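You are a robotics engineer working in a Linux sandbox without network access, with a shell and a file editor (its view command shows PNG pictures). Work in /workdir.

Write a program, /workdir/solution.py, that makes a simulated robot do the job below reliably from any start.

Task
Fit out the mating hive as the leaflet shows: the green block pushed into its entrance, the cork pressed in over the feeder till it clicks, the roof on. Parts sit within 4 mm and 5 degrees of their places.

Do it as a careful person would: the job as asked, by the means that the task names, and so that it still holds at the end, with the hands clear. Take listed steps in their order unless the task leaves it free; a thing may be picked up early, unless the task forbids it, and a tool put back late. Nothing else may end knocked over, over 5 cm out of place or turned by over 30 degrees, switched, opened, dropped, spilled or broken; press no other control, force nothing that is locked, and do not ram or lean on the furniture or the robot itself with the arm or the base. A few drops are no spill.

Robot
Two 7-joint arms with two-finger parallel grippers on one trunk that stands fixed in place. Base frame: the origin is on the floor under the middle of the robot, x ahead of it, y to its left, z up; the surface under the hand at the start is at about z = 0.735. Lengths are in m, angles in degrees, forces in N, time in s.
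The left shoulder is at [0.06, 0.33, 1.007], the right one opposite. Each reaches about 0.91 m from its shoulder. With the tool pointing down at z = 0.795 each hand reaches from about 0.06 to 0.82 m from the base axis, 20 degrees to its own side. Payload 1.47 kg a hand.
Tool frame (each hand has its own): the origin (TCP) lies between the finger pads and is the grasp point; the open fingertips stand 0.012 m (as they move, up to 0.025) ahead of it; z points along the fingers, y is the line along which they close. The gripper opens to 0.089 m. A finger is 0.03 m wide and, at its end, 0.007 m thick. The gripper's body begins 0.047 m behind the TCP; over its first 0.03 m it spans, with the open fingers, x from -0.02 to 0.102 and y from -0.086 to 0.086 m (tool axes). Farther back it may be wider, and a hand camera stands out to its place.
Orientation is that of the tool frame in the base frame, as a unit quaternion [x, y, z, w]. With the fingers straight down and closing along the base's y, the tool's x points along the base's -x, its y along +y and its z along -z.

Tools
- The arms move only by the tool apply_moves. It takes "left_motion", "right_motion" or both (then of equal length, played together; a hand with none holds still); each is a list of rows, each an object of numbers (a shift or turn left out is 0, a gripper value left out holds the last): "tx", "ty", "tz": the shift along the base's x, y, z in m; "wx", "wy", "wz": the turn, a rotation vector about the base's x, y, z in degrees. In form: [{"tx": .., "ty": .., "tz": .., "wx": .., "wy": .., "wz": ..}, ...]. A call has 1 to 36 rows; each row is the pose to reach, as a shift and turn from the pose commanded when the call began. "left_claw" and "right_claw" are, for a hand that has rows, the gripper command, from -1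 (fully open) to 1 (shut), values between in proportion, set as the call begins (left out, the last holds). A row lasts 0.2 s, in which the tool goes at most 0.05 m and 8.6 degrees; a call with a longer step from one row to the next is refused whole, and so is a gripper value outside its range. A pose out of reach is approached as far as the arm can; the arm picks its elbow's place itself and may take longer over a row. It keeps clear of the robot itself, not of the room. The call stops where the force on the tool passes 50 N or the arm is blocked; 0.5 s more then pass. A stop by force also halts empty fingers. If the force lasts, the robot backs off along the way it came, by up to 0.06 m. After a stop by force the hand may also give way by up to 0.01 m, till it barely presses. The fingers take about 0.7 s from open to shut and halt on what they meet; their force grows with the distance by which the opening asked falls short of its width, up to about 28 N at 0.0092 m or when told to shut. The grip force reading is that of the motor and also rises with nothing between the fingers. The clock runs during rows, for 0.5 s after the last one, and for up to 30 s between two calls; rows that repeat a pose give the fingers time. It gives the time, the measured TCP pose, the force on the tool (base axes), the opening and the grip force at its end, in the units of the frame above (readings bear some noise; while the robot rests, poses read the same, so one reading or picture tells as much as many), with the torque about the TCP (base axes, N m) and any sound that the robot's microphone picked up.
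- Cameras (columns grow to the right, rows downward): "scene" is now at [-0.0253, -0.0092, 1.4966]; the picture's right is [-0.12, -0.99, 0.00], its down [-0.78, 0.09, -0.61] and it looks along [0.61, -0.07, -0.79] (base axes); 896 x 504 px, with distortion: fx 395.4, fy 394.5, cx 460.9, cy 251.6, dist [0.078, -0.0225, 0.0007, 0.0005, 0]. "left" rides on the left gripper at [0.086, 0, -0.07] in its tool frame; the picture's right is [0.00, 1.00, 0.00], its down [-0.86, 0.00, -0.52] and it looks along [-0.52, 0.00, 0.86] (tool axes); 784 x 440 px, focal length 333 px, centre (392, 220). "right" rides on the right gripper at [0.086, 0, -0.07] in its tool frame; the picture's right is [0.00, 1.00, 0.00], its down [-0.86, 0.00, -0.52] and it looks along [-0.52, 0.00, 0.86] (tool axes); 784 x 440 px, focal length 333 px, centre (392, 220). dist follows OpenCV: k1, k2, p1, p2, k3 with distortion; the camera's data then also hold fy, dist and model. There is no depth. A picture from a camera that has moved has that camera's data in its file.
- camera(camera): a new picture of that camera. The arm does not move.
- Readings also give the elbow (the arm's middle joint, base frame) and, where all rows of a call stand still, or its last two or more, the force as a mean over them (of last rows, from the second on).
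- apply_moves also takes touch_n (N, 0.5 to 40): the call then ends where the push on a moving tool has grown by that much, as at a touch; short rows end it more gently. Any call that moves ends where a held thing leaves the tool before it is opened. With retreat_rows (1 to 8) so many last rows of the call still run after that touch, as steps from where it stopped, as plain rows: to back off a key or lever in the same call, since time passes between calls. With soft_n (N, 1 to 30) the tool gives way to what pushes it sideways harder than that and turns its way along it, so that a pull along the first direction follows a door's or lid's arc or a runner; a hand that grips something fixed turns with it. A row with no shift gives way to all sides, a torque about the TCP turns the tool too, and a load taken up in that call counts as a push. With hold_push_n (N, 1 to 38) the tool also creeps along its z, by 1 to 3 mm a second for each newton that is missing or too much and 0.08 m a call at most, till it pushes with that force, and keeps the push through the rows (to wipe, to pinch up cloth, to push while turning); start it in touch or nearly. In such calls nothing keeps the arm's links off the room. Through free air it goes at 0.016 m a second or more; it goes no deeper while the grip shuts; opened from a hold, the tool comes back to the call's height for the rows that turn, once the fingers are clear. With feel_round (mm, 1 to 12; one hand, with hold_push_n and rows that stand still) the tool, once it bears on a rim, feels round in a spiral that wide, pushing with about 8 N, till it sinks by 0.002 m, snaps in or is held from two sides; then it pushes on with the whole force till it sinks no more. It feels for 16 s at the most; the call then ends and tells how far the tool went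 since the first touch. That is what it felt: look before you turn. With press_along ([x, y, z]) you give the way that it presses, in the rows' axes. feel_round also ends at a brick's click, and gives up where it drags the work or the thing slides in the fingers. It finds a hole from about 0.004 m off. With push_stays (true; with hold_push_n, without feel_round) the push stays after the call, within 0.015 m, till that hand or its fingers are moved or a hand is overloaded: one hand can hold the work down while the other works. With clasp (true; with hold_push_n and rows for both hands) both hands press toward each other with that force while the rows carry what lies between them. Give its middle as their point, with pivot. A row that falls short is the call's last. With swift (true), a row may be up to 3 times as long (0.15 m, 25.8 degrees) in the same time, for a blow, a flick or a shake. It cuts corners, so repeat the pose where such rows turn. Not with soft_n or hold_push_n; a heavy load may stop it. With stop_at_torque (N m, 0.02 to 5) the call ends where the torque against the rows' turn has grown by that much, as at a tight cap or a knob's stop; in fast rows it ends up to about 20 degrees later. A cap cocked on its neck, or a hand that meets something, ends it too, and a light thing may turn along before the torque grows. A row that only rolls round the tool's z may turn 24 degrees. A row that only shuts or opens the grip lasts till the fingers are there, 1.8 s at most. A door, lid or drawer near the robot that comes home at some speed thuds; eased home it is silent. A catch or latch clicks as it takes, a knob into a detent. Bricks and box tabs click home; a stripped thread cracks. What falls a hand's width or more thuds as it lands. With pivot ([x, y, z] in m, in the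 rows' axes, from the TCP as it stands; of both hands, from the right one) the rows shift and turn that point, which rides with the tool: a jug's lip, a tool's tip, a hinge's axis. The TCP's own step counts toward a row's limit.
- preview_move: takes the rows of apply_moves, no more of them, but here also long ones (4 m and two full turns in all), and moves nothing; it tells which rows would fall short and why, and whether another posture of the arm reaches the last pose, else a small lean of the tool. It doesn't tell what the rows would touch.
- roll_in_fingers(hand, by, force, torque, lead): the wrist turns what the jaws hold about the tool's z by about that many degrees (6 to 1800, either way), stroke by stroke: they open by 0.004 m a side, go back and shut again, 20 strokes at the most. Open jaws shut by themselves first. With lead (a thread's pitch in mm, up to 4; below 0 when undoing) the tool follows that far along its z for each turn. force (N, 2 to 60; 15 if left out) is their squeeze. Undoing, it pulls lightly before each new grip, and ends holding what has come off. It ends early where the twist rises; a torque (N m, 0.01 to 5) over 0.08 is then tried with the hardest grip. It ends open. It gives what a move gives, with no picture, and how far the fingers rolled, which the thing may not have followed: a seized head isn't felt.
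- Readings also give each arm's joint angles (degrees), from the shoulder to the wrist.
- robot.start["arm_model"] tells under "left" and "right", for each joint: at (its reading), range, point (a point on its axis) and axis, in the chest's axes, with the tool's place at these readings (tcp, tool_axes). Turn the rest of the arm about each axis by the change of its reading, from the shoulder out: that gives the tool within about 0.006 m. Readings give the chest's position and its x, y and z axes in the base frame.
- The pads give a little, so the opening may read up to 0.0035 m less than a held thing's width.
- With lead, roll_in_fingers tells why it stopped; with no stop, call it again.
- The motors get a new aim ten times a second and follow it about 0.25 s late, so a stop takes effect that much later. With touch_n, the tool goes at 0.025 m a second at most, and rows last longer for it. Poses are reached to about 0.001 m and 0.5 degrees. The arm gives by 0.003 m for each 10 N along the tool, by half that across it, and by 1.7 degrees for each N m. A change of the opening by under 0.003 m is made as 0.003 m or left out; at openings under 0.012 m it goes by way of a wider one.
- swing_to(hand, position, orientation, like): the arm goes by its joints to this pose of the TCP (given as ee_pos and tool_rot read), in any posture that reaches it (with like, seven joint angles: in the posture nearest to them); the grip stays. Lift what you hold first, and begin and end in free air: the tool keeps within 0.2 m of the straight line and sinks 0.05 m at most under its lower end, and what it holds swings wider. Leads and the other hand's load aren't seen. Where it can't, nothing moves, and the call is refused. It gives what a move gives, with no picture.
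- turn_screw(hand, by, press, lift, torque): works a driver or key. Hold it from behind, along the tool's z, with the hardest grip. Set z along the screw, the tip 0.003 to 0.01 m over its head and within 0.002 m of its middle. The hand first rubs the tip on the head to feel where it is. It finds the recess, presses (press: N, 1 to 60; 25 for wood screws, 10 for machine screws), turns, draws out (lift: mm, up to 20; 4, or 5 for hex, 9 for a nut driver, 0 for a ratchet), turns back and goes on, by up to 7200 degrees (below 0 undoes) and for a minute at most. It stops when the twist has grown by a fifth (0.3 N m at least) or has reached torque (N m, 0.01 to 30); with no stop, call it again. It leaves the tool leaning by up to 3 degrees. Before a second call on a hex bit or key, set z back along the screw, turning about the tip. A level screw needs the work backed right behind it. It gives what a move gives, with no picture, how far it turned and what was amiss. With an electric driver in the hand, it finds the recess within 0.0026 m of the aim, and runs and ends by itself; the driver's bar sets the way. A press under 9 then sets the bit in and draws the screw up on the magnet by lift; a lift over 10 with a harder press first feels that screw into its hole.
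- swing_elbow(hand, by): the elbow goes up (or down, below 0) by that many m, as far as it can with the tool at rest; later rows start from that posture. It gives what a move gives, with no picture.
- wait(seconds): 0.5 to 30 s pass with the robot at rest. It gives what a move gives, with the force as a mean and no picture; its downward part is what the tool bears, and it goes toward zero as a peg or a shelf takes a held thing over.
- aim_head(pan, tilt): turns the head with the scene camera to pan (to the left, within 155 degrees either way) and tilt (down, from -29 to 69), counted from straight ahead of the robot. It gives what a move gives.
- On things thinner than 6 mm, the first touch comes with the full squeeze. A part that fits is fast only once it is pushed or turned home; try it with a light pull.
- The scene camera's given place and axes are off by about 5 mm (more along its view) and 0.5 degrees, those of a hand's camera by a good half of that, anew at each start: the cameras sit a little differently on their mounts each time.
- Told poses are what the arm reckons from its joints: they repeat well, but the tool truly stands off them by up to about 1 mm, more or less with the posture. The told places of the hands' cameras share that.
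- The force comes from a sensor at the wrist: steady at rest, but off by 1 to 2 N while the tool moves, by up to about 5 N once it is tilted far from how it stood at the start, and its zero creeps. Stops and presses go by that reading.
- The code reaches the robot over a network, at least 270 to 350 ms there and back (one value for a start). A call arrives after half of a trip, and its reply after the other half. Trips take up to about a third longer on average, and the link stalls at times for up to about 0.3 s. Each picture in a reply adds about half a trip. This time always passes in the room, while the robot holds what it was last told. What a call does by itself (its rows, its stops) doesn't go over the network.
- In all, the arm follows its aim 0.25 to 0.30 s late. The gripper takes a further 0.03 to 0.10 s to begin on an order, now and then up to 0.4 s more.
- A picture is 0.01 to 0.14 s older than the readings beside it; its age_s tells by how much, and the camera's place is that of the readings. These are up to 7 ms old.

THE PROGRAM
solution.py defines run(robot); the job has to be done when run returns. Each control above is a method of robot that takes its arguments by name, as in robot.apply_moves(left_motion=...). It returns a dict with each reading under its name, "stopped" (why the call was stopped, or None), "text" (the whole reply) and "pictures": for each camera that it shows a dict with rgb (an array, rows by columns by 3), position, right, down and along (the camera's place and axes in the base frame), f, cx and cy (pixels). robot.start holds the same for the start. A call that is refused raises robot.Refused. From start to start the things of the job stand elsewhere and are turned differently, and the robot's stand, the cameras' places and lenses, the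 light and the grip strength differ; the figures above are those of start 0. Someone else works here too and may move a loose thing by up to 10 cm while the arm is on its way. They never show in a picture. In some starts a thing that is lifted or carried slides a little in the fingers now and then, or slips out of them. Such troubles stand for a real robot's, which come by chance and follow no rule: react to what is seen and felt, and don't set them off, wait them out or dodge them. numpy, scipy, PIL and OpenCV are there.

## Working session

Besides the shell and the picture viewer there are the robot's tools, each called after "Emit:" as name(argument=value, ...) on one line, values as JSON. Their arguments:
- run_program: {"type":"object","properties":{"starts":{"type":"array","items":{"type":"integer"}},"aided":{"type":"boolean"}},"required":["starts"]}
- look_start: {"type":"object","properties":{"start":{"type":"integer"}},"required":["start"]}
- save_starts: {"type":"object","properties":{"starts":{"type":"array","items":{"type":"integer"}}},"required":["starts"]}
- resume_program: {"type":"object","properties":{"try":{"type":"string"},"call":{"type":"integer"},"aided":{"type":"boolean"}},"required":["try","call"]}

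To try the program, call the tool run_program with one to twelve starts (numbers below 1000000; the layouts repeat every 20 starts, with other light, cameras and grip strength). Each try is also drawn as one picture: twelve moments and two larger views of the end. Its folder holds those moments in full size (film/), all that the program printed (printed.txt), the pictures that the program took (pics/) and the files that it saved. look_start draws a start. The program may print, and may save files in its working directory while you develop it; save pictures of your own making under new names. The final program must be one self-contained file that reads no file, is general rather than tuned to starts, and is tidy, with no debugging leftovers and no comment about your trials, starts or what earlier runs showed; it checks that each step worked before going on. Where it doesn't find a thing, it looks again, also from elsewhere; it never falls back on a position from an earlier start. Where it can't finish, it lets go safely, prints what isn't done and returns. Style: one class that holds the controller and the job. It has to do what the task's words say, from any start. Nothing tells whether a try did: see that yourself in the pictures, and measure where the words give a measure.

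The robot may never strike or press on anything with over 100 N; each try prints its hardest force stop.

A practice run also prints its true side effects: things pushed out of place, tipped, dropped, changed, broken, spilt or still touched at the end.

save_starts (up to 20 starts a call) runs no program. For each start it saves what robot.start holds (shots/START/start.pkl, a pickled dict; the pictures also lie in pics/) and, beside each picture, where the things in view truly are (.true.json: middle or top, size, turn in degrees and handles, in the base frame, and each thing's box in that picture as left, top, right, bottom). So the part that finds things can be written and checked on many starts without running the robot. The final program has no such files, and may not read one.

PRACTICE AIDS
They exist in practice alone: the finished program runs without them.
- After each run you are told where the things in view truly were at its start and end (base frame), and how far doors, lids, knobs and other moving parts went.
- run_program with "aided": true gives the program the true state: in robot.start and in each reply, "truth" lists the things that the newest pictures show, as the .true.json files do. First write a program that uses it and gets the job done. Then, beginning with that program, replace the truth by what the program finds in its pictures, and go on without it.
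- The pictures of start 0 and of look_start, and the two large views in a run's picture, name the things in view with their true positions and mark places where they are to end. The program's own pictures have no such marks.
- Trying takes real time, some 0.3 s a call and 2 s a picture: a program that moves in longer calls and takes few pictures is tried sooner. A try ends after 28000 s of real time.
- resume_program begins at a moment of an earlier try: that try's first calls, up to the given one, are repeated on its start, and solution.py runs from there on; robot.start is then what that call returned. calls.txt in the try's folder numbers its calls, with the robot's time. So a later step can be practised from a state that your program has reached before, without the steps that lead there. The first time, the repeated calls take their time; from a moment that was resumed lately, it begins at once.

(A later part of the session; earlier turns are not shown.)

View /workdir/pics/sc0.png

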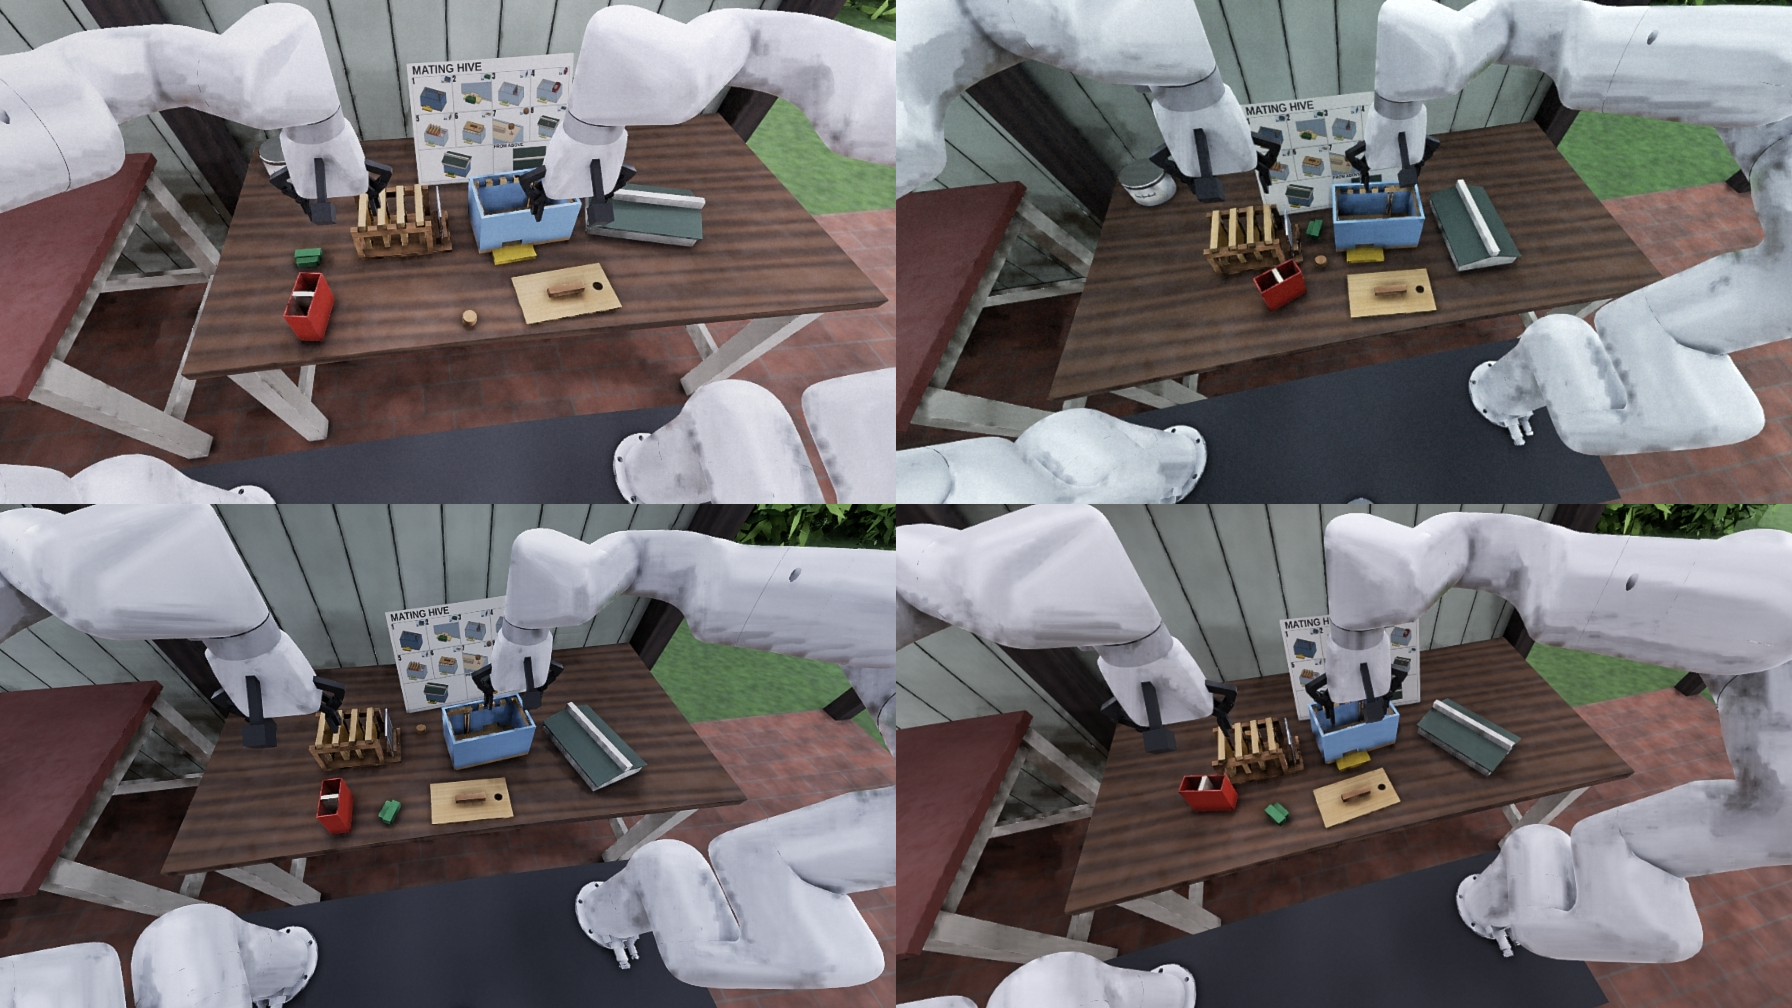

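```bash
cd /workdir; python3 - <<'E'
import json,pickle
for i in range(20):
    T={}
    for c in ['scene','left','right']:
        for t in json.load(open(f'shots/{i}/pics/000_{c}.true.json'))['things']:
            T[(t['name'],tuple(t['centre']))]=t
    d=pickle.load(open(f'shots/{i}/start.pkl','rb'))
    print('==',i,d['left_ee_pos'],d['right_ee_pos'],d['chest position'],d['head pan, tilt'], d['left_tool_rot'], d['right_tool_rot'])
    for k,t in sorted(T.items()):
        print('   ',t['name'].ljust(15),t['centre'],t['size'],t['yaw'],t['tilt'],{a:b for a,b in t.items() if a not in('name','centre','size','yaw','tilt','box','foot_top_z')} or '')
E
```

```text
== 0 [0.4441, 0.1318, 1.035] [0.4043, -0.2254, 1.0325] [-0.0001, -0.0, 1.0071] [-6.9, 52.1] [0.0, 1.0, 0.0, 0.0] [0.0, 1.0, 0.0, 0.001]
    cork            [0.374, -0.068, 0.747] [0.03, 0.03, 0.024] 85.0 0 
    crown board     [0.42, -0.288, 0.747] [0.212, 0.12, 0.024] -85.0 0 
    entrance block  [0.578, 0.287, 0.746] [0.058, 0.038, 0.022] 90.0 0 
    feeder tub      [0.418, 0.251, 0.786] [0.046, 0.1, 0.102] -99.0 0 
    hive box        [0.609, -0.225, 0.798] [0.228, 0.176, 0.126] -85.0 0 
    hive roof       [0.623, -0.528, 0.776] [0.256, 0.166, 0.082] 73.0 0 
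    queen excluder  [0.63, -0.028, 0.796] [0.004, 0.102, 0.103] -90.0 0 
    wax frame       [0.63, 0.018, 0.801] [0.016, 0.12, 0.096] -90.0 0 
    wax frame       [0.63, 0.06, 0.801] [0.016, 0.12, 0.096] -90.0 0 
    wax frame       [0.63, 0.102, 0.801] [0.016, 0.12, 0.096] -90.0 0 
    wax frame       [0.63, 0.144, 0.801] [0.016, 0.12, 0.096] -90.0 0 
== 1 [0.3745, 0.1139, 1.1216] [0.4341, -0.1597, 1.0398] [0.0001, 0.0, 1.007] [-11.0, 55.8] [-0.001, 1.0, 0.001, -0.001] [0.001, 1.0, 0.0, -0.001]
    cork            [0.45, 0.001, 0.747] [0.03, 0.03, 0.024] 114.0 0 
    crown board     [0.332, -0.162, 0.747] [0.212, 0.12, 0.024] -95.0 0 
    entrance block  [0.565, 0.006, 0.746] [0.058, 0.038, 0.022] -20.0 0 
    feeder tub      [0.375, 0.103, 0.786] [0.046, 0.1, 0.102] -157.0 0 
    hive box        [0.518, -0.163, 0.798] [0.228, 0.176, 0.126] -97.0 0 
    hive leaflet    [0.742, -0.068, 0.868] [0.42, 0.193, 0.265] -90.0 0 
    hive roof       [0.484, -0.431, 0.776] [0.256, 0.166, 0.082] 0.0 0 
    queen excluder  [0.53, 0.072, 0.796] [0.004, 0.102, 0.103] -90.0 0 
    wax frame       [0.53, 0.118, 0.801] [0.016, 0.12, 0.096] -90.0 0 
    wax frame       [0.53, 0.16, 0.801] [0.016, 0.12, 0.096] -90.0 0 
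    wax frame       [0.53, 0.202, 0.801] [0.016, 0.12, 0.096] -90.0 0 
    wax frame       [0.53, 0.244, 0.801] [0.016, 0.12, 0.096] -90.0 0 
== 2 [0.3385, 0.1967, 1.1151] [0.4292, -0.1748, 1.0409] [-0.0001, -0.0001, 1.0071] [-7.6, 54.1] [0.0, 1.0, 0.0, 0.0] [0.0, 1.0, 0.0, 0.001]
    cork            [0.625, 0.034, 0.747] [0.03, 0.03, 0.024] -79.0 0 
    crown board     [0.365, -0.084, 0.747] [0.212, 0.12, 0.024] -92.0 0 
    entrance block  [0.356, 0.132, 0.746] [0.058, 0.038, 0.022] -27.0 0 
    feeder tub      [0.368, 0.252, 0.786] [0.046, 0.1, 0.102] -90.0 0 
    hive box        [0.568, -0.154, 0.798] [0.228, 0.176, 0.126] 98.0 0 
    hive roof       [0.491, -0.459, 0.776] [0.256, 0.166, 0.082] 17.0 0 
    queen excluder  [0.58, 0.122, 0.796] [0.004, 0.102, 0.103] -90.0 0 
    wax frame       [0.58, 0.168, 0.801] [0.016, 0.12, 0.096] -90.0 0 
    wax frame       [0.58, 0.21, 0.801] [0.016, 0.12, 0.096] -90.0 0 
    wax frame       [0.58, 0.252, 0.801] [0.016, 0.12, 0.096] -90.0 0 
    wax frame       [0.58, 0.294, 0.801] [0.016, 0.12, 0.096] -90.0 0 
== 3 [0.362, 0.1491, 1.1149] [0.3715, -0.1218, 1.0878] [0.0001, 0.0001, 1.0071] [-13.8, 52.7] [0.0, 1.0, 0.0, 0.0] [-0.001, 1.0, 0.001, -0.001]
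    cork            [0.686, 0.141, 0.747] [0.03, 0.03, 0.024] 53.0 0 
    crown board     [0.393, -0.124, 0.747] [0.212, 0.12, 0.024] -83.0 0 
    entrance block  [0.39, 0.087, 0.746] [0.058, 0.038, 0.022] -145.0 0 
    feeder tub      [0.468, 0.241, 0.786] [0.046, 0.1, 0.102] 167.0 0 
    hive box        [0.582, -0.171, 0.798] [0.228, 0.176, 0.126] -83.0 0 
    hive roof       [0.508, -0.503, 0.776] [0.256, 0.166, 0.082] -148.0 0 
    queen excluder  [0.58, 0.022, 0.796] [0.004, 0.102, 0.103] -90.0 0 
    wax frame       [0.58, 0.068, 0.801] [0.016, 0.12, 0.096] -90.0 0 
    wax frame       [0.58, 0.11, 0.801] [0.016, 0.12, 0.096] -90.0 0 
    wax frame       [0.58, 0.152, 0.801] [0.016, 0.12, 0.096] -90.0 0 
    wax frame       [0.58, 0.194, 0.801] [0.016, 0.12, 0.096] -90.0 0 
== 4 [0.4433, 0.133, 1.0229] [0.4177, -0.3098, 1.0503] [-0.0001, 0.0, 1.0069] [-6.8, 53.7] [-0.001, 1.0, 0.0, 0.0] [0.0, 1.0, 0.002, 0.0]
    cork            [0.352, -0.081, 0.747] [0.03, 0.03, 0.024] -178.0 0 
    crown board     [0.382, -0.272, 0.747] [0.212, 0.12, 0.024] -93.0 0 
    entrance block  [0.588, 0.249, 0.746] [0.058, 0.038, 0.022] 63.0 0 
    feeder tub      [0.416, 0.128, 0.786] [0.046, 0.1, 0.102] 85.0 0 
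    hive box        [0.578, -0.254, 0.798] [0.228, 0.176, 0.126] -99.0 0 
    hive roof       [0.573, -0.568, 0.776] [0.256, 0.166, 0.082] -162.0 0 
    queen excluder  [0.58, -0.028, 0.796] [0.004, 0.102, 0.103] -90.0 0 
    wax frame       [0.58, 0.018, 0.801] [0.016, 0.12, 0.096] -90.0 0 
    wax frame       [0.58, 0.06, 0.801] [0.016, 0.12, 0.096] -90.0 0 
    wax frame       [0.58, 0.102, 0.801] [0.016, 0.12, 0.096] -90.0 0 
    wax frame       [0.58, 0.144, 0.801] [0.016, 0.12, 0.096] -90.0 0 
== 5 [0.3529, 0.1699, 1.1149] [0.4034, -0.2261, 1.0638] [-0.0001, -0.0001, 1.0069] [-14.3, 59.3] [-0.001, 1.0, -0.001, 0.0] [-0.001, 1.0, 0.0, 0.0]
    cork            [0.573, -0.048, 0.747] [0.03, 0.03, 0.024] 161.0 0 
    crown board     [0.257, -0.184, 0.747] [0.212, 0.12, 0.024] -89.0 0 
    entrance block  [0.377, 0.031, 0.746] [0.058, 0.038, 0.022] 115.0 0 
    feeder tub      [0.273, 0.12, 0.786] [0.046, 0.1, 0.102] 111.0 0 
    hive box        [0.438, -0.157, 0.798] [0.228, 0.176, 0.126] -92.0 0 
    hive leaflet    [0.73, -0.12, 0.868] [0.42, 0.193, 0.265] -89.0 0 
    hive roof       [0.46, -0.528, 0.776] [0.256, 0.166, 0.082] -4.0 0 
    queen excluder  [0.48, 0.072, 0.796] [0.004, 0.102, 0.103] -90.0 0 
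    wax frame       [0.48, 0.118, 0.801] [0.016, 0.12, 0.096] -90.0 0 
    wax frame       [0.48, 0.16, 0.801] [0.016, 0.12, 0.096] -90.0 0 
    wax frame       [0.48, 0.202, 0.801] [0.016, 0.12, 0.096] -90.0 0 
    wax frame       [0.48, 0.244, 0.801] [0.016, 0.12, 0.096] -90.0 0 
== 6 [0.4602, 0.0532, 0.995] [0.3729, -0.2731, 1.1033] [-0.0001, -0.0, 1.0071] [-17.5, 57.3] [0.0, 1.0, 0.0, 0.001] [-0.002, 1.0, 0.002, -0.001]
    cork            [0.371, 0.006, 0.747] [0.03, 0.03, 0.024] 129.0 0 
    crown board     [0.273, -0.274, 0.747] [0.212, 0.12, 0.024] -84.0 0 
    entrance block  [0.35, -0.082, 0.746] [0.058, 0.038, 0.022] -176.0 0 
    feeder tub      [0.353, 0.215, 0.786] [0.046, 0.1, 0.102] -171.0 0 
    hive box        [0.476, -0.322, 0.798] [0.228, 0.176, 0.126] -76.0 0 
    hive leaflet    [0.732, -0.211, 0.868] [0.42, 0.193, 0.265] -92.0 0 
    hive roof       [0.531, -0.655, 0.776] [0.256, 0.166, 0.082] -108.0 0 
    queen excluder  [0.48, -0.078, 0.796] [0.004, 0.102, 0.103] -90.0 0 
    wax frame       [0.48, -0.032, 0.801] [0.016, 0.12, 0.096] -90.0 0 
    wax frame       [0.48, 0.01, 0.801] [0.016, 0.12, 0.096] -90.0 0 
    wax frame       [0.48, 0.052, 0.801] [0.016, 0.12, 0.096] -90.0 0 
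    wax frame       [0.48, 0.094, 0.801] [0.016, 0.12, 0.096] -90.0 0 
== 7 [0.3626, 0.1478, 1.0821] [0.3589, -0.1558, 1.0968] [-0.0001, -0.0001, 1.007] [-14.1, 56.2] [0.001, 1.0, 0.0, 0.0] [-0.002, 1.0, 0.0, 0.0]
    cork            [0.296, -0.029, 0.747] [0.03, 0.03, 0.024] -144.0 0 
    crown board     [0.32, -0.209, 0.747] [0.212, 0.12, 0.024] -88.0 0 
    entrance block  [0.362, 0.314, 0.746] [0.058, 0.038, 0.022] -129.0 0 
    feeder tub      [0.37, 0.177, 0.786] [0.046, 0.1, 0.102] 26.0 0 
    hive box        [0.5, -0.178, 0.798] [0.228, 0.176, 0.126] -92.0 0 
    hive roof       [0.465, -0.512, 0.776] [0.256, 0.166, 0.082] 140.0 0 
    queen excluder  [0.53, 0.022, 0.796] [0.004, 0.102, 0.103] -90.0 0 
    wax frame       [0.53, 0.068, 0.801] [0.016, 0.12, 0.096] -90.0 0 
    wax frame       [0.53, 0.11, 0.801] [0.016, 0.12, 0.096] -90.0 0 
    wax frame       [0.53, 0.152, 0.801] [0.016, 0.12, 0.096] -90.0 0 
    wax frame       [0.53, 0.194, 0.801] [0.016, 0.12, 0.096] -90.0 0 
== 8 [0.3965, 0.2378, 1.1092] [0.378, -0.1021, 1.1161] [-0.0, 0.0, 1.007] [-9.3, 56.8] [0.0, 1.0, 0.001, 0.001] [0.0, 1.0, 0.0, 0.0]
    cork            [0.336, 0.04, 0.747] [0.03, 0.03, 0.024] -8.0 0 
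    crown board     [0.326, -0.168, 0.747] [0.212, 0.12, 0.024] -98.0 0 
    entrance block  [0.379, 0.146, 0.746] [0.058, 0.038, 0.022] 43.0 0 
    feeder tub      [0.668, 0.305, 0.786] [0.046, 0.1, 0.102] 122.0 0 
    hive box        [0.519, -0.103, 0.798] [0.228, 0.176, 0.126] -82.0 0 
    hive roof       [0.481, -0.454, 0.776] [0.256, 0.166, 0.082] -143.0 0 
    queen excluder  [0.53, 0.072, 0.796] [0.004, 0.102, 0.103] -90.0 0 
    wax frame       [0.53, 0.118, 0.801] [0.016, 0.12, 0.096] -90.0 0 
    wax frame       [0.53, 0.16, 0.801] [0.016, 0.12, 0.096] -90.0 0 
    wax frame       [0.53, 0.202, 0.801] [0.016, 0.12, 0.096] -90.0 0 
    wax frame       [0.53, 0.244, 0.801] [0.016, 0.12, 0.096] -90.0 0 
== 9 [0.4445, 0.1297, 1.0258] [0.3776, -0.2681, 1.0696] [0.0, -0.0, 1.0069] [-9.2, 58.3] [-0.001, 1.0, 0.001, -0.001] [0.001, 1.0, -0.001, 0.002]
    cork            [0.301, 0.085, 0.747] [0.03, 0.03, 0.024] -108.0 0 
    crown board     [0.268, -0.24, 0.747] [0.212, 0.12, 0.024] -84.0 0 
    entrance block  [0.363, -0.038, 0.746] [0.058, 0.038, 0.022] 80.0 0 
    feeder tub      [0.333, 0.175, 0.786] [0.046, 0.1, 0.102] 153.0 0 
    hive box        [0.458, -0.287, 0.798] [0.228, 0.176, 0.126] -97.0 0 
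    hive leaflet    [0.714, -0.184, 0.868] [0.42, 0.193, 0.265] -102.0 0 
    hive roof       [0.596, -0.559, 0.776] [0.256, 0.166, 0.082] -18.0 0 
    queen excluder  [0.48, -0.028, 0.796] [0.004, 0.102, 0.103] -90.0 0 
    wax frame       [0.48, 0.018, 0.801] [0.016, 0.12, 0.096] -90.0 0 
    wax frame       [0.48, 0.06, 0.801] [0.016, 0.12, 0.096] -90.0 0 
    wax frame       [0.48, 0.102, 0.801] [0.016, 0.12, 0.096] -90.0 0 
    wax frame       [0.48, 0.144, 0.801] [0.016, 0.12, 0.096] -90.0 0 
== 10 [0.4488, 0.1131, 1.0528] [0.3554, -0.1627, 1.121] [-0.0002, -0.0001, 1.0071] [-10.3, 58.0] [0.0, 1.0, 0.0, 0.0] [-0.002, 1.0, -0.001, 0.0]
    cork            [0.333, -0.052, 0.747] [0.03, 0.03, 0.024] -156.0 0 
    crown board     [0.289, -0.204, 0.747] [0.212, 0.12, 0.024] -102.0 0 
    entrance block  [0.327, 0.076, 0.746] [0.058, 0.038, 0.022] 157.0 0 
    feeder tub      [0.298, 0.225, 0.786] [0.046, 0.1, 0.102] -1.0 0 
    hive box        [0.489, -0.181, 0.798] [0.228, 0.176, 0.126] -94.0 0 
    hive leaflet    [0.728, -0.137, 0.868] [0.42, 0.193, 0.265] -94.0 0 
    hive roof       [0.418, -0.461, 0.776] [0.256, 0.166, 0.082] 6.0 0 
    queen excluder  [0.48, 0.022, 0.796] [0.004, 0.102, 0.103] -90.0 0 
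    wax frame       [0.48, 0.068, 0.801] [0.016, 0.12, 0.096] -90.0 0 
    wax frame       [0.48, 0.11, 0.801] [0.016, 0.12, 0.096] -90.0 0 
    wax frame       [0.48, 0.152, 0.801] [0.016, 0.12, 0.096] -90.0 0 
    wax frame       [0.48, 0.194, 0.801] [0.016, 0.12, 0.096] -90.0 0 
== 11 [0.4436, 0.1323, 1.0433] [0.3845, -0.2578, 1.1256] [0.0001, 0.0, 1.007] [-1.5, 54.4] [-0.001, 1.0, -0.001, 0.0] [0.0, 1.0, 0.0, 0.001]
    cork            [0.46, 0.017, 0.747] [0.03, 0.03, 0.024] 174.0 0 
    crown board     [0.385, -0.26, 0.747] [0.212, 0.12, 0.024] -92.0 0 
    entrance block  [0.437, 0.089, 0.746] [0.058, 0.038, 0.022] 148.0 0 
    feeder tub      [0.446, 0.212, 0.786] [0.046, 0.1, 0.102] 45.0 0 
    hive box        [0.556, -0.23, 0.798] [0.228, 0.176, 0.126] 91.0 0 
    hive roof       [0.521, -0.559, 0.776] [0.256, 0.166, 0.082] -133.0 0 
    queen excluder  [0.58, -0.028, 0.796] [0.004, 0.102, 0.103] -90.0 0 
    wax frame       [0.58, 0.018, 0.801] [0.016, 0.12, 0.096] -90.0 0 
    wax frame       [0.58, 0.06, 0.801] [0.016, 0.12, 0.096] -90.0 0 
    wax frame       [0.58, 0.102, 0.801] [0.016, 0.12, 0.096] -90.0 0 
    wax frame       [0.58, 0.144, 0.801] [0.016, 0.12, 0.096] -90.0 0 
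== 12 [0.3782, 0.1011, 1.0693] [0.4161, -0.202, 1.087] [-0.0002, 0.0001, 1.0069] [-17.2, 58.8] [-0.001, 1.0, 0.0, 0.0] [-0.001, 1.0, -0.001, 0.001]
    cork            [0.341, 0.044, 0.747] [0.03, 0.03, 0.024] 6.0 0 
    crown board     [0.273, -0.265, 0.747] [0.212, 0.12, 0.024] -95.0 0 
    entrance block  [0.265, -0.01, 0.746] [0.058, 0.038, 0.022] 175.0 0 
    feeder tub      [0.268, 0.162, 0.786] [0.046, 0.1, 0.102] -93.0 0 
    hive box        [0.475, -0.211, 0.798] [0.228, 0.176, 0.126] -82.0 0 
    hive leaflet    [0.716, -0.216, 0.868] [0.42, 0.193, 0.265] -87.0 0 
    hive roof       [0.436, -0.66, 0.776] [0.256, 0.166, 0.082] 1.0 0 
    queen excluder  [0.48, -0.028, 0.796] [0.004, 0.102, 0.103] -90.0 0 
    wax frame       [0.48, 0.018, 0.801] [0.016, 0.12, 0.096] -90.0 0 
    wax frame       [0.48, 0.06, 0.801] [0.016, 0.12, 0.096] -90.0 0 
    wax frame       [0.48, 0.102, 0.801] [0.016, 0.12, 0.096] -90.0 0 
    wax frame       [0.48, 0.144, 0.801] [0.016, 0.12, 0.096] -90.0 0 
== 13 [0.3864, 0.2554, 1.0939] [0.443, -0.135, 1.045] [-0.0001, 0.0, 1.0069] [-6.8, 53.8] [-0.002, 1.0, -0.002, 0.002] [0.0, 1.0, 0.0, 0.001]
    cork            [0.353, 0.136, 0.747] [0.03, 0.03, 0.024] -40.0 0 
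    crown board     [0.374, -0.186, 0.747] [0.212, 0.12, 0.024] -88.0 0 
    entrance block  [0.395, 0.026, 0.746] [0.058, 0.038, 0.022] 26.0 0 
    feeder tub      [0.604, 0.366, 0.786] [0.046, 0.1, 0.102] 47.0 0 
    hive box        [0.545, -0.095, 0.798] [0.228, 0.176, 0.126] -97.0 0 
    hive roof       [0.591, -0.459, 0.776] [0.256, 0.166, 0.082] 90.0 0 
    queen excluder  [0.58, 0.072, 0.796] [0.004, 0.102, 0.103] -90.0 0 
    wax frame       [0.58, 0.118, 0.801] [0.016, 0.12, 0.096] -90.0 0 
    wax frame       [0.58, 0.16, 0.801] [0.016, 0.12, 0.096] -90.0 0 
    wax frame       [0.58, 0.202, 0.801] [0.016, 0.12, 0.096] -90.0 0 
    wax frame       [0.58, 0.244, 0.801] [0.016, 0.12, 0.096] -90.0 0 
== 14 [0.3712, 0.1253, 1.112] [0.413, -0.2085, 1.0661] [0.0, 0.0, 1.0069] [-11.1, 55.7] [-0.001, 1.0, 0.0, 0.0] [-0.001, 1.0, 0.0, 0.0]
    cork            [0.588, 0.003, 0.747] [0.03, 0.03, 0.024] 171.0 0 
    crown board     [0.325, -0.178, 0.747] [0.212, 0.12, 0.024] -92.0 0 
    entrance block  [0.407, 0.129, 0.746] [0.058, 0.038, 0.022] -56.0 0 
    feeder tub      [0.36, 0.267, 0.786] [0.046, 0.1, 0.102] -119.0 0 
    hive box        [0.514, -0.186, 0.798] [0.228, 0.176, 0.126] 80.0 0 
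    hive leaflet    [0.757, -0.101, 0.868] [0.42, 0.193, 0.265] -93.0 0 
    hive roof       [0.597, -0.549, 0.776] [0.256, 0.166, 0.082] -169.0 0 
    queen excluder  [0.53, 0.072, 0.796] [0.004, 0.102, 0.103] -90.0 0 
    wax frame       [0.53, 0.118, 0.801] [0.016, 0.12, 0.096] -90.0 0 
    wax frame       [0.53, 0.16, 0.801] [0.016, 0.12, 0.096] -90.0 0 
    wax frame       [0.53, 0.202, 0.801] [0.016, 0.12, 0.096] -90.0 0 
    wax frame       [0.53, 0.244, 0.801] [0.016, 0.12, 0.096] -90.0 0 
== 15 [0.4324, 0.1654, 1.0734] [0.4097, -0.2151, 1.0728] [0.0002, -0.0001, 1.007] [-21.3, 58.2] [-0.001, 1.0, 0.0, 0.0] [-0.001, 1.0, 0.0, 0.0]
    cork            [0.412, 0.021, 0.747] [0.03, 0.03, 0.024] -171.0 0 
    crown board     [0.333, -0.222, 0.747] [0.212, 0.12, 0.024] 100.0 0 
    entrance block  [0.324, -0.056, 0.746] [0.058, 0.038, 0.022] 74.0 0 
    feeder tub      [0.324, 0.189, 0.786] [0.046, 0.1, 0.102] 36.0 0 
    hive box        [0.541, -0.203, 0.798] [0.228, 0.176, 0.126] 89.0 0 
    hive roof       [0.419, -0.492, 0.776] [0.256, 0.166, 0.082] -8.0 0 
    queen excluder  [0.53, -0.028, 0.796] [0.004, 0.102, 0.103] -90.0 0 
    wax frame       [0.53, 0.018, 0.801] [0.016, 0.12, 0.096] -90.0 0 
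    wax frame       [0.53, 0.06, 0.801] [0.016, 0.12, 0.096] -90.0 0 
    wax frame       [0.53, 0.102, 0.801] [0.016, 0.12, 0.096] -90.0 0 
    wax frame       [0.53, 0.144, 0.801] [0.016, 0.12, 0.096] -90.0 0 
== 16 [0.3507, 0.1744, 1.1155] [0.3695, -0.1294, 1.0787] [-0.0001, -0.0, 1.0071] [-8.0, 53.8] [-0.001, 1.0, 0.001, -0.001] [-0.001, 1.0, -0.001, 0.0]
    cork            [0.473, 0.168, 0.747] [0.03, 0.03, 0.024] -89.0 0 
    crown board     [0.36, -0.193, 0.747] [0.212, 0.12, 0.024] -91.0 0 
    entrance block  [0.499, 0.283, 0.746] [0.058, 0.038, 0.022] 11.0 0 
    feeder tub      [0.407, 0.288, 0.786] [0.046, 0.1, 0.102] -8.0 0 
    hive box        [0.577, -0.115, 0.798] [0.228, 0.176, 0.126] -180.0 0 
    hive roof       [0.538, -0.484, 0.776] [0.256, 0.166, 0.082] 78.0 0 
    queen excluder  [0.58, 0.022, 0.796] [0.004, 0.102, 0.103] -90.0 0 
    wax frame       [0.58, 0.068, 0.801] [0.016, 0.12, 0.096] -90.0 0 
    wax frame       [0.58, 0.11, 0.801] [0.016, 0.12, 0.096] -90.0 0 
    wax frame       [0.58, 0.152, 0.801] [0.016, 0.12, 0.096] -90.0 0 
    wax frame       [0.58, 0.194, 0.801] [0.016, 0.12, 0.096] -90.0 0 
== 17 [0.4596, 0.0548, 0.9952] [0.3637, -0.2863, 1.0806] [-0.0001, 0.0, 1.007] [-26.0, 57.9] [-0.001, 1.0, 0.0, 0.0] [0.0, 1.0, 0.0, 0.0]
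    cork            [0.259, 0.036, 0.747] [0.03, 0.03, 0.024] 109.0 0 
    crown board     [0.282, -0.282, 0.747] [0.212, 0.12, 0.024] -101.0 0 
    entrance block  [0.334, -0.076, 0.746] [0.058, 0.038, 0.022] 158.0 0 
    feeder tub      [0.305, 0.141, 0.786] [0.046, 0.1, 0.102] -172.0 0 
    hive box        [0.484, -0.295, 0.798] [0.228, 0.176, 0.126] -81.0 0 
    hive leaflet    [0.72, -0.338, 0.868] [0.42, 0.193, 0.265] -95.0 0 
    hive roof       [0.402, -0.638, 0.776] [0.256, 0.166, 0.082] 4.0 0 
    queen excluder  [0.48, -0.028, 0.796] [0.004, 0.102, 0.103] -90.0 0 
    wax frame       [0.48, 0.018, 0.801] [0.016, 0.12, 0.096] -90.0 0 
    wax frame       [0.48, 0.06, 0.801] [0.016, 0.12, 0.096] -90.0 0 
    wax frame       [0.48, 0.102, 0.801] [0.016, 0.12, 0.096] -90.0 0 
    wax frame       [0.48, 0.144, 0.801] [0.016, 0.12, 0.096] -90.0 0 
== 18 [0.4338, 0.1624, 1.0459] [0.407, -0.2206, 1.0256] [-0.0001, -0.0001, 1.0069] [-17.1, 59.2] [0.0, 1.0, 0.0, 0.0] [0.0, 1.0, -0.001, 0.001]
    cork            [0.344, 0.022, 0.747] [0.03, 0.03, 0.024] 95.0 0 
    crown board     [0.268, -0.184, 0.747] [0.212, 0.12, 0.024] -91.0 0 
    entrance block  [0.528, 0.275, 0.746] [0.058, 0.038, 0.022] 138.0 0 
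    feeder tub      [0.268, 0.187, 0.786] [0.046, 0.1, 0.102] -138.0 0 
    hive box        [0.46, -0.132, 0.798] [0.228, 0.176, 0.126] -89.0 0 
    hive leaflet    [0.735, -0.282, 0.868] [0.42, 0.193, 0.265] -89.0 0 
    hive roof       [0.453, -0.491, 0.776] [0.256, 0.166, 0.082] 41.0 0 
    queen excluder  [0.48, 0.022, 0.796] [0.004, 0.102, 0.103] -90.0 0 
    wax frame       [0.48, 0.068, 0.801] [0.016, 0.12, 0.096] -90.0 0 
    wax frame       [0.48, 0.11, 0.801] [0.016, 0.12, 0.096] -90.0 0 
    wax frame       [0.48, 0.152, 0.801] [0.016, 0.12, 0.096] -90.0 0 
    wax frame       [0.48, 0.194, 0.801] [0.016, 0.12, 0.096] -90.0 0 
== 19 [0.4283, 0.1752, 1.0175] [0.4329, -0.164, 1.0643] [0.0, 0.0, 1.007] [-12.3, 55.6] [0.001, 1.0, 0.002, 0.0] [0.0, 1.0, 0.0, 0.001]
    cork            [0.618, -0.014, 0.747] [0.03, 0.03, 0.024] 90.0 0 
    crown board     [0.324, -0.139, 0.747] [0.212, 0.12, 0.024] -93.0 0 
    entrance block  [0.344, 0.081, 0.746] [0.058, 0.038, 0.022] -12.0 0 
    feeder tub      [0.365, 0.217, 0.786] [0.046, 0.1, 0.102] -21.0 0 
    hive box        [0.534, -0.173, 0.798] [0.228, 0.176, 0.126] -84.0 0 
    hive leaflet    [0.805, -0.153, 0.868] [0.42, 0.193, 0.265] -87.0 0 
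    hive roof       [0.43, -0.434, 0.776] [0.256, 0.166, 0.082] -19.0 0 
    queen excluder  [0.53, 0.072, 0.796] [0.004, 0.102, 0.103] -90.0 0 
    wax frame       [0.53, 0.118, 0.801] [0.016, 0.12, 0.096] -90.0 0 
    wax frame       [0.53, 0.16, 0.801] [0.016, 0.12, 0.096] -90.0 0 
    wax frame       [0.53, 0.202, 0.801] [0.016, 0.12, 0.096] -90.0 0 
    wax frame       [0.53, 0.244, 0.801] [0.016, 0.12, 0.096] -90.0 0 
```

View /workdir/pics/sc4.png

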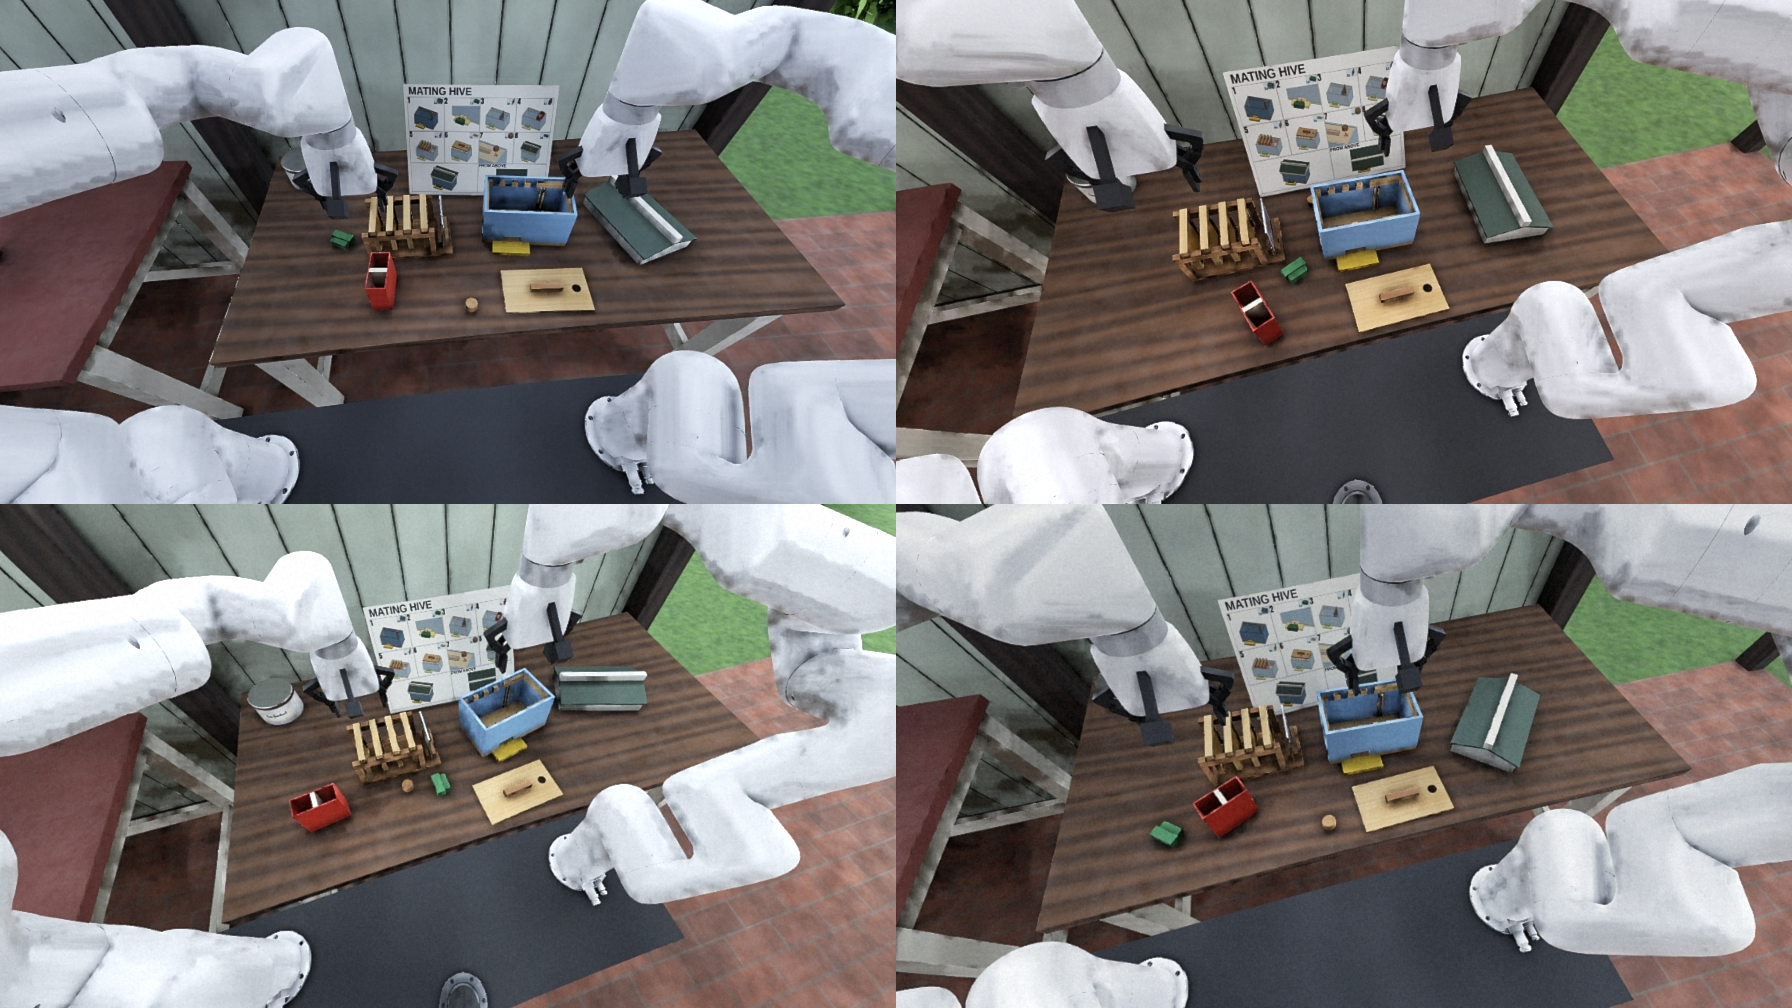

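View /workdir/pics/sc8.png

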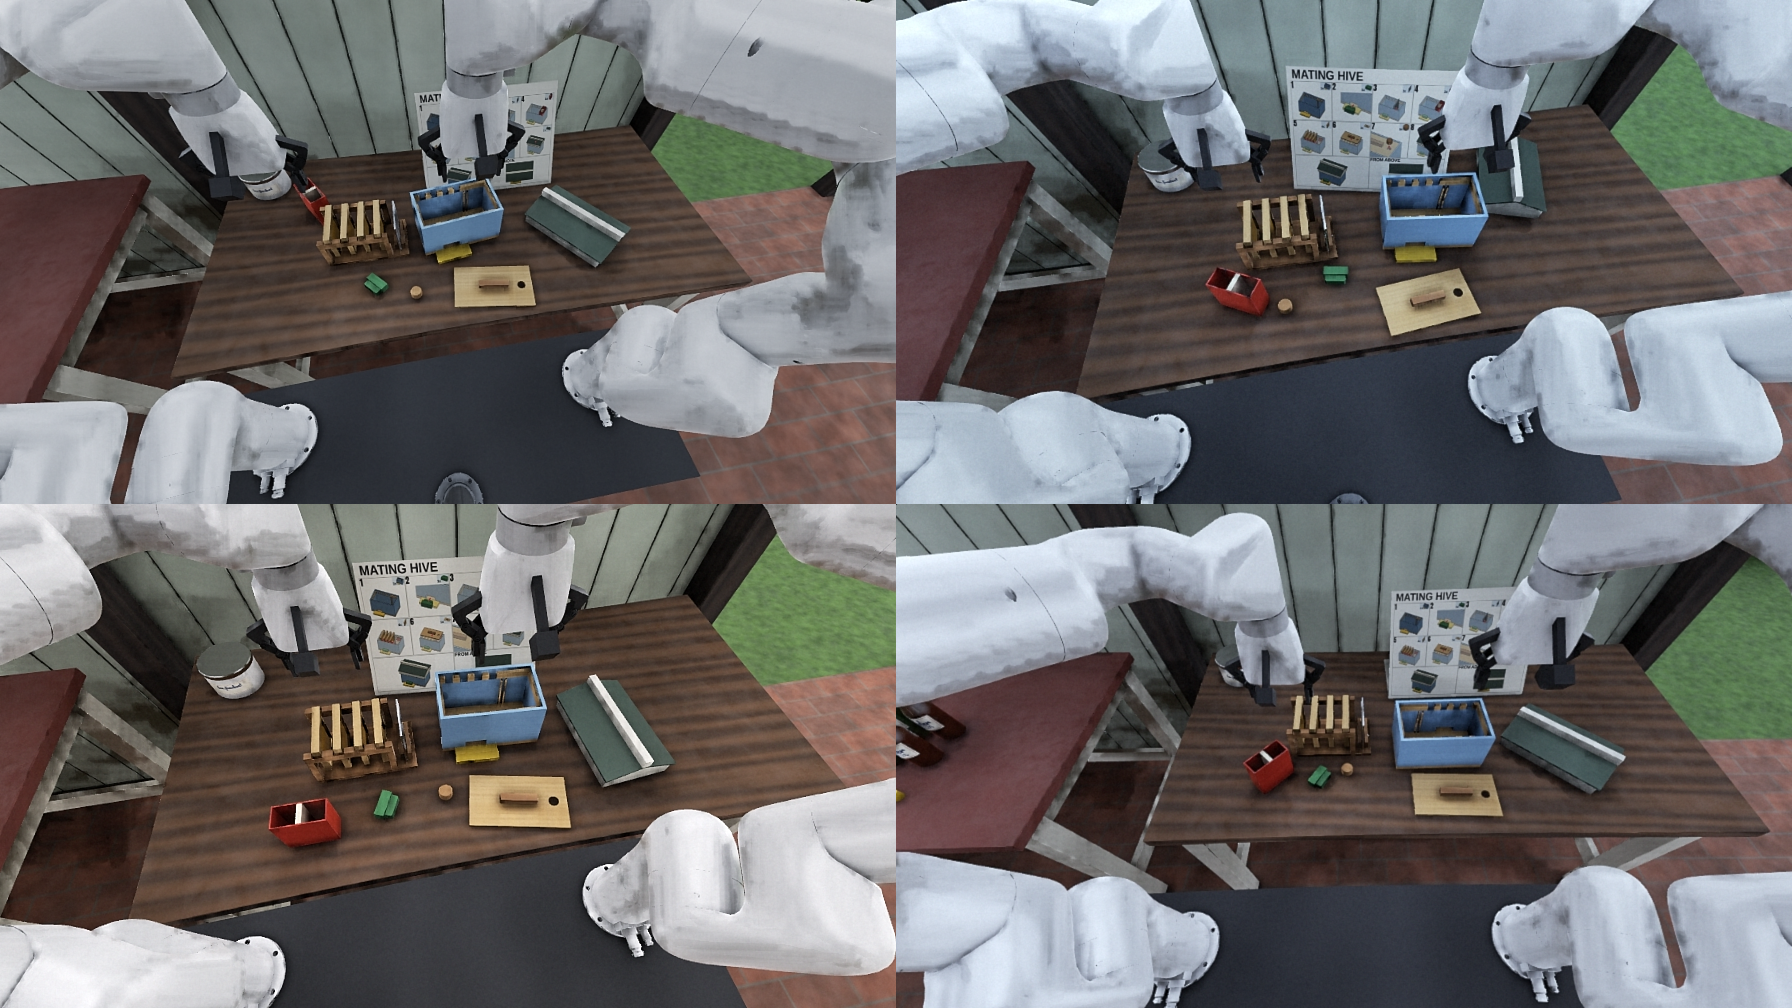

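```bash
cd /workdir; python3 - <<'E'
import cv2,numpy as np
ims=[cv2.imread(f'/workdir/shots/{i}/pics/000_scene.png')[40:380,180:800] for i in (14,15,16,17)]
cv2.imwrite(f'/workdir/pics/a.png',np.vstack([np.hstack(ims[:2]),np.hstack(ims[2:])]))
E
```

```text
(no output)
```

View /workdir/pics/a.png

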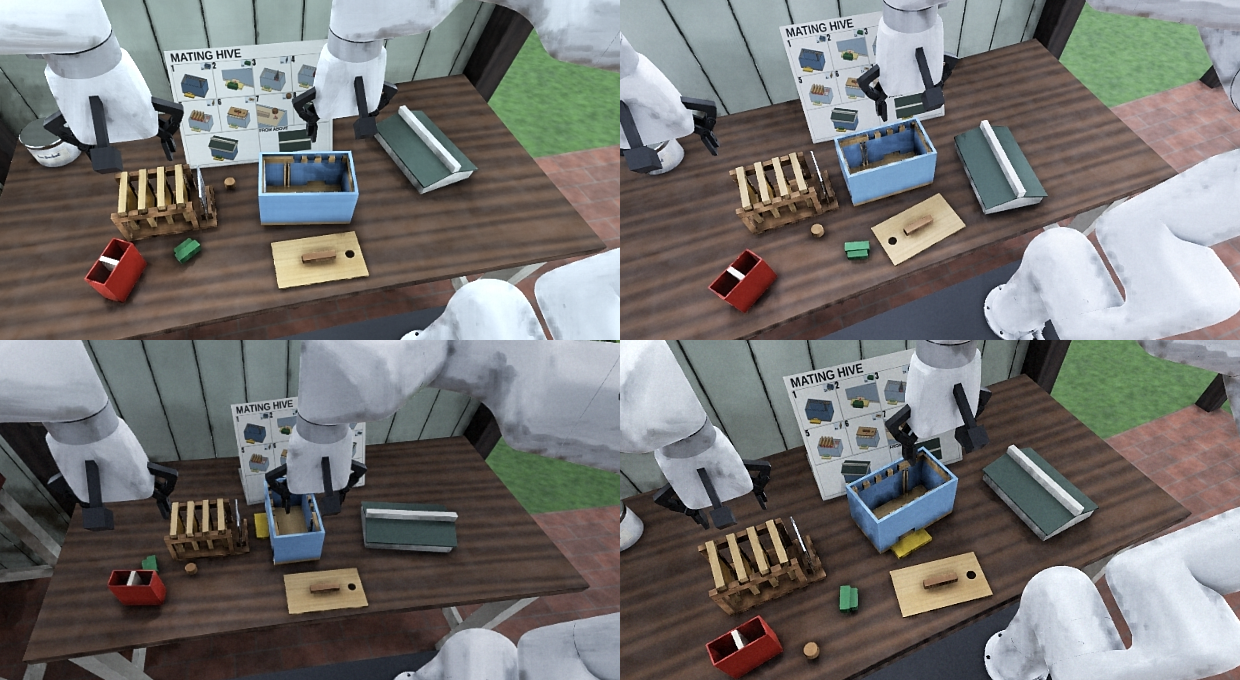

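```bash
mkdir -p /workdir/dev; cd /workdir; cat > dev/base.py <<'E'
import numpy as np, json
from scipy.spatial.transform import Rotation as Rot
R0=np.diag([-1.,1,-1])
CAM_P=np.array([0.086,0,-0.07])
def Rz(a): return Rot.from_euler('z',a,degrees=True).as_matrix()
def Ry(a): return Rot.from_euler('y',a,degrees=True).as_matrix()
def Rx(a): return Rot.from_euler('x',a,degrees=True).as_matrix()
def down(yaw,pitch=0): return Rz(yaw)@Ry(-pitch)@R0
class B:
    def __init__(s,robot):
        s.r=robot; s.last=robot.start
        s.cmd={h:s.pose(h) for h in('left','right')}
    def pose(s,h): return np.array(s.last[h+'_ee_pos']),Rot.from_quat(s.last[h+'_tool_rot']).as_matrix()
    def go(s,h,p,R=None,claw=None,step=0.04,astep=8,hold=0,**kw):
        p=np.array(p,float)
        while True:
            p0,Ra=s.cmd[h]
            if R is None:R=Ra
            rv=Rot.from_matrix(R@Ra.T).as_rotvec(degrees=True)
            n=int(max(1,np.ceil(np.linalg.norm(p-p0)/step),np.ceil(np.linalg.norm(rv)/astep)))
            m=min(n,36-hold)
            rows=[dict(zip(('tx','ty','tz','wx','wy','wz'),map(float,np.r_[p-p0,rv]*k/n))) for k in range(1,m+1)]
            rows+=[rows[-1]]*hold
            a={h+'_motion':rows}
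            if claw is not None:a[h+'_claw']=claw
            s.last=s.r.apply_moves(**a,**kw)
            s.cmd[h]=(p0+(p-p0)*m/n,Rot.from_rotvec(rv*m/n,degrees=True).as_matrix()@Ra)
            q,Q=s.pose(h)
            e=np.linalg.norm(q-s.cmd[h][0]); ea=np.degrees(Rot.from_matrix(Q@s.cmd[h][1].T).magnitude())
            print(h,'t=%.1f'%s.last['time_s'],p.round(4),'err',((q-s.cmd[h][0])*1000).round(1),'%.2f'%ea,s.last['stopped'],'F',s.last[h+'_contact_force'],'w',s.last[h+'_grip_width'],s.last[h+'_joint angles'])
            if s.last['stopped'] or e>0.004 or ea>2:
                print(s.last['text'].split('time_s')[0])
                s.cmd[h]=(q,Q); return False
            if m==n: return True
    def view(s,h,target,dist,yaw,elev):
        R=down(yaw,58.75-elev)
        d=Rz(yaw)@np.array([np.cos(np.radians(elev)),0,-np.sin(np.radians(elev))])
        s.go(h,np.array(target)-d*dist-R@CAM_P,R,hold=1)
        return s.snap(h)
    def snap(s,h):
        o=s.r.camera(camera=h); return o['pictures'][h]
E
cat dev/base.py > solution.py; cat >> solution.py <<'E'
def run(robot):
    b=B(robot)
    print(robot.start.get('truth'))
    b.go('left',[0.35,0.3,1.1])
    print(b.last['text']); print(b.last.keys(), b.last['pictures'].keys())
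    L=np.array([0.73,-0.12,0.868]); up=np.array([0.59,0,0.81])
    b.view('right',L+up*0.05,0.27,0,36)
    for dy in (0.14,0.0,-0.14):
        b.view('right',L+up*0.10+[0,dy,0],0.15,0,36)
    for dy in (-0.1,0.1):
        b.view('right',L+up*0.0+[0,dy,0],0.17,0,45)
    b.go('right',[0.45,-0.15,1.05],down(0))
    H=np.array([0.438+0.02,-0.157,0.82])
    b.view('right',H+[0.03,0,0],0.22,0,90)
    b.view('right',H+[0.03,0,0],0.22,0,60)
    b.view('right',H+[0.0,0.03,0],0.22,70,70)
    b.view('right',H+[-0.07,0.02,-0.04],0.16,0,45)
    b.go('right',[0.3,-0.2,1.0],down(0))
    b.view('right',[0.28,-0.184,0.74],0.2,0,70)
    b.go('right',[0.3,-0.2,1.0],down(0))
    b.view('right',[0.5,-0.528,0.78],0.28,0,70)
    b.view('right',[0.40,-0.528,0.78],0.2,0,45)
    b.view('left',[0.5,0.15,0.82],0.2,0,90)
    b.view('left',[0.48,0.15,0.82],0.22,0,45)
    b.view('left',[0.48,0.2,0.82],0.22,-80,45)
    b.view('left',[0.29,0.12,0.82],0.17,-20,80)
    b.view('left',[0.39,0.031,0.75],0.2,-20,80)
    b.go('left',[0.35,0.35,1.1],down(0))
    b.go('right',[0.4,-0.2,1.05],down(45))
    b.view('right',[0.48,0.085,0.83],0.19,80,50)
    b.view('right',[0.385,0.037,0.75],0.15,25,60)
    b.go('right',[0.36,0.02,1.05])
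    b.go('right',[0.35,-0.4,1.1],down(0))
    b.snap('scene')
E
```

```text
(no output)
```

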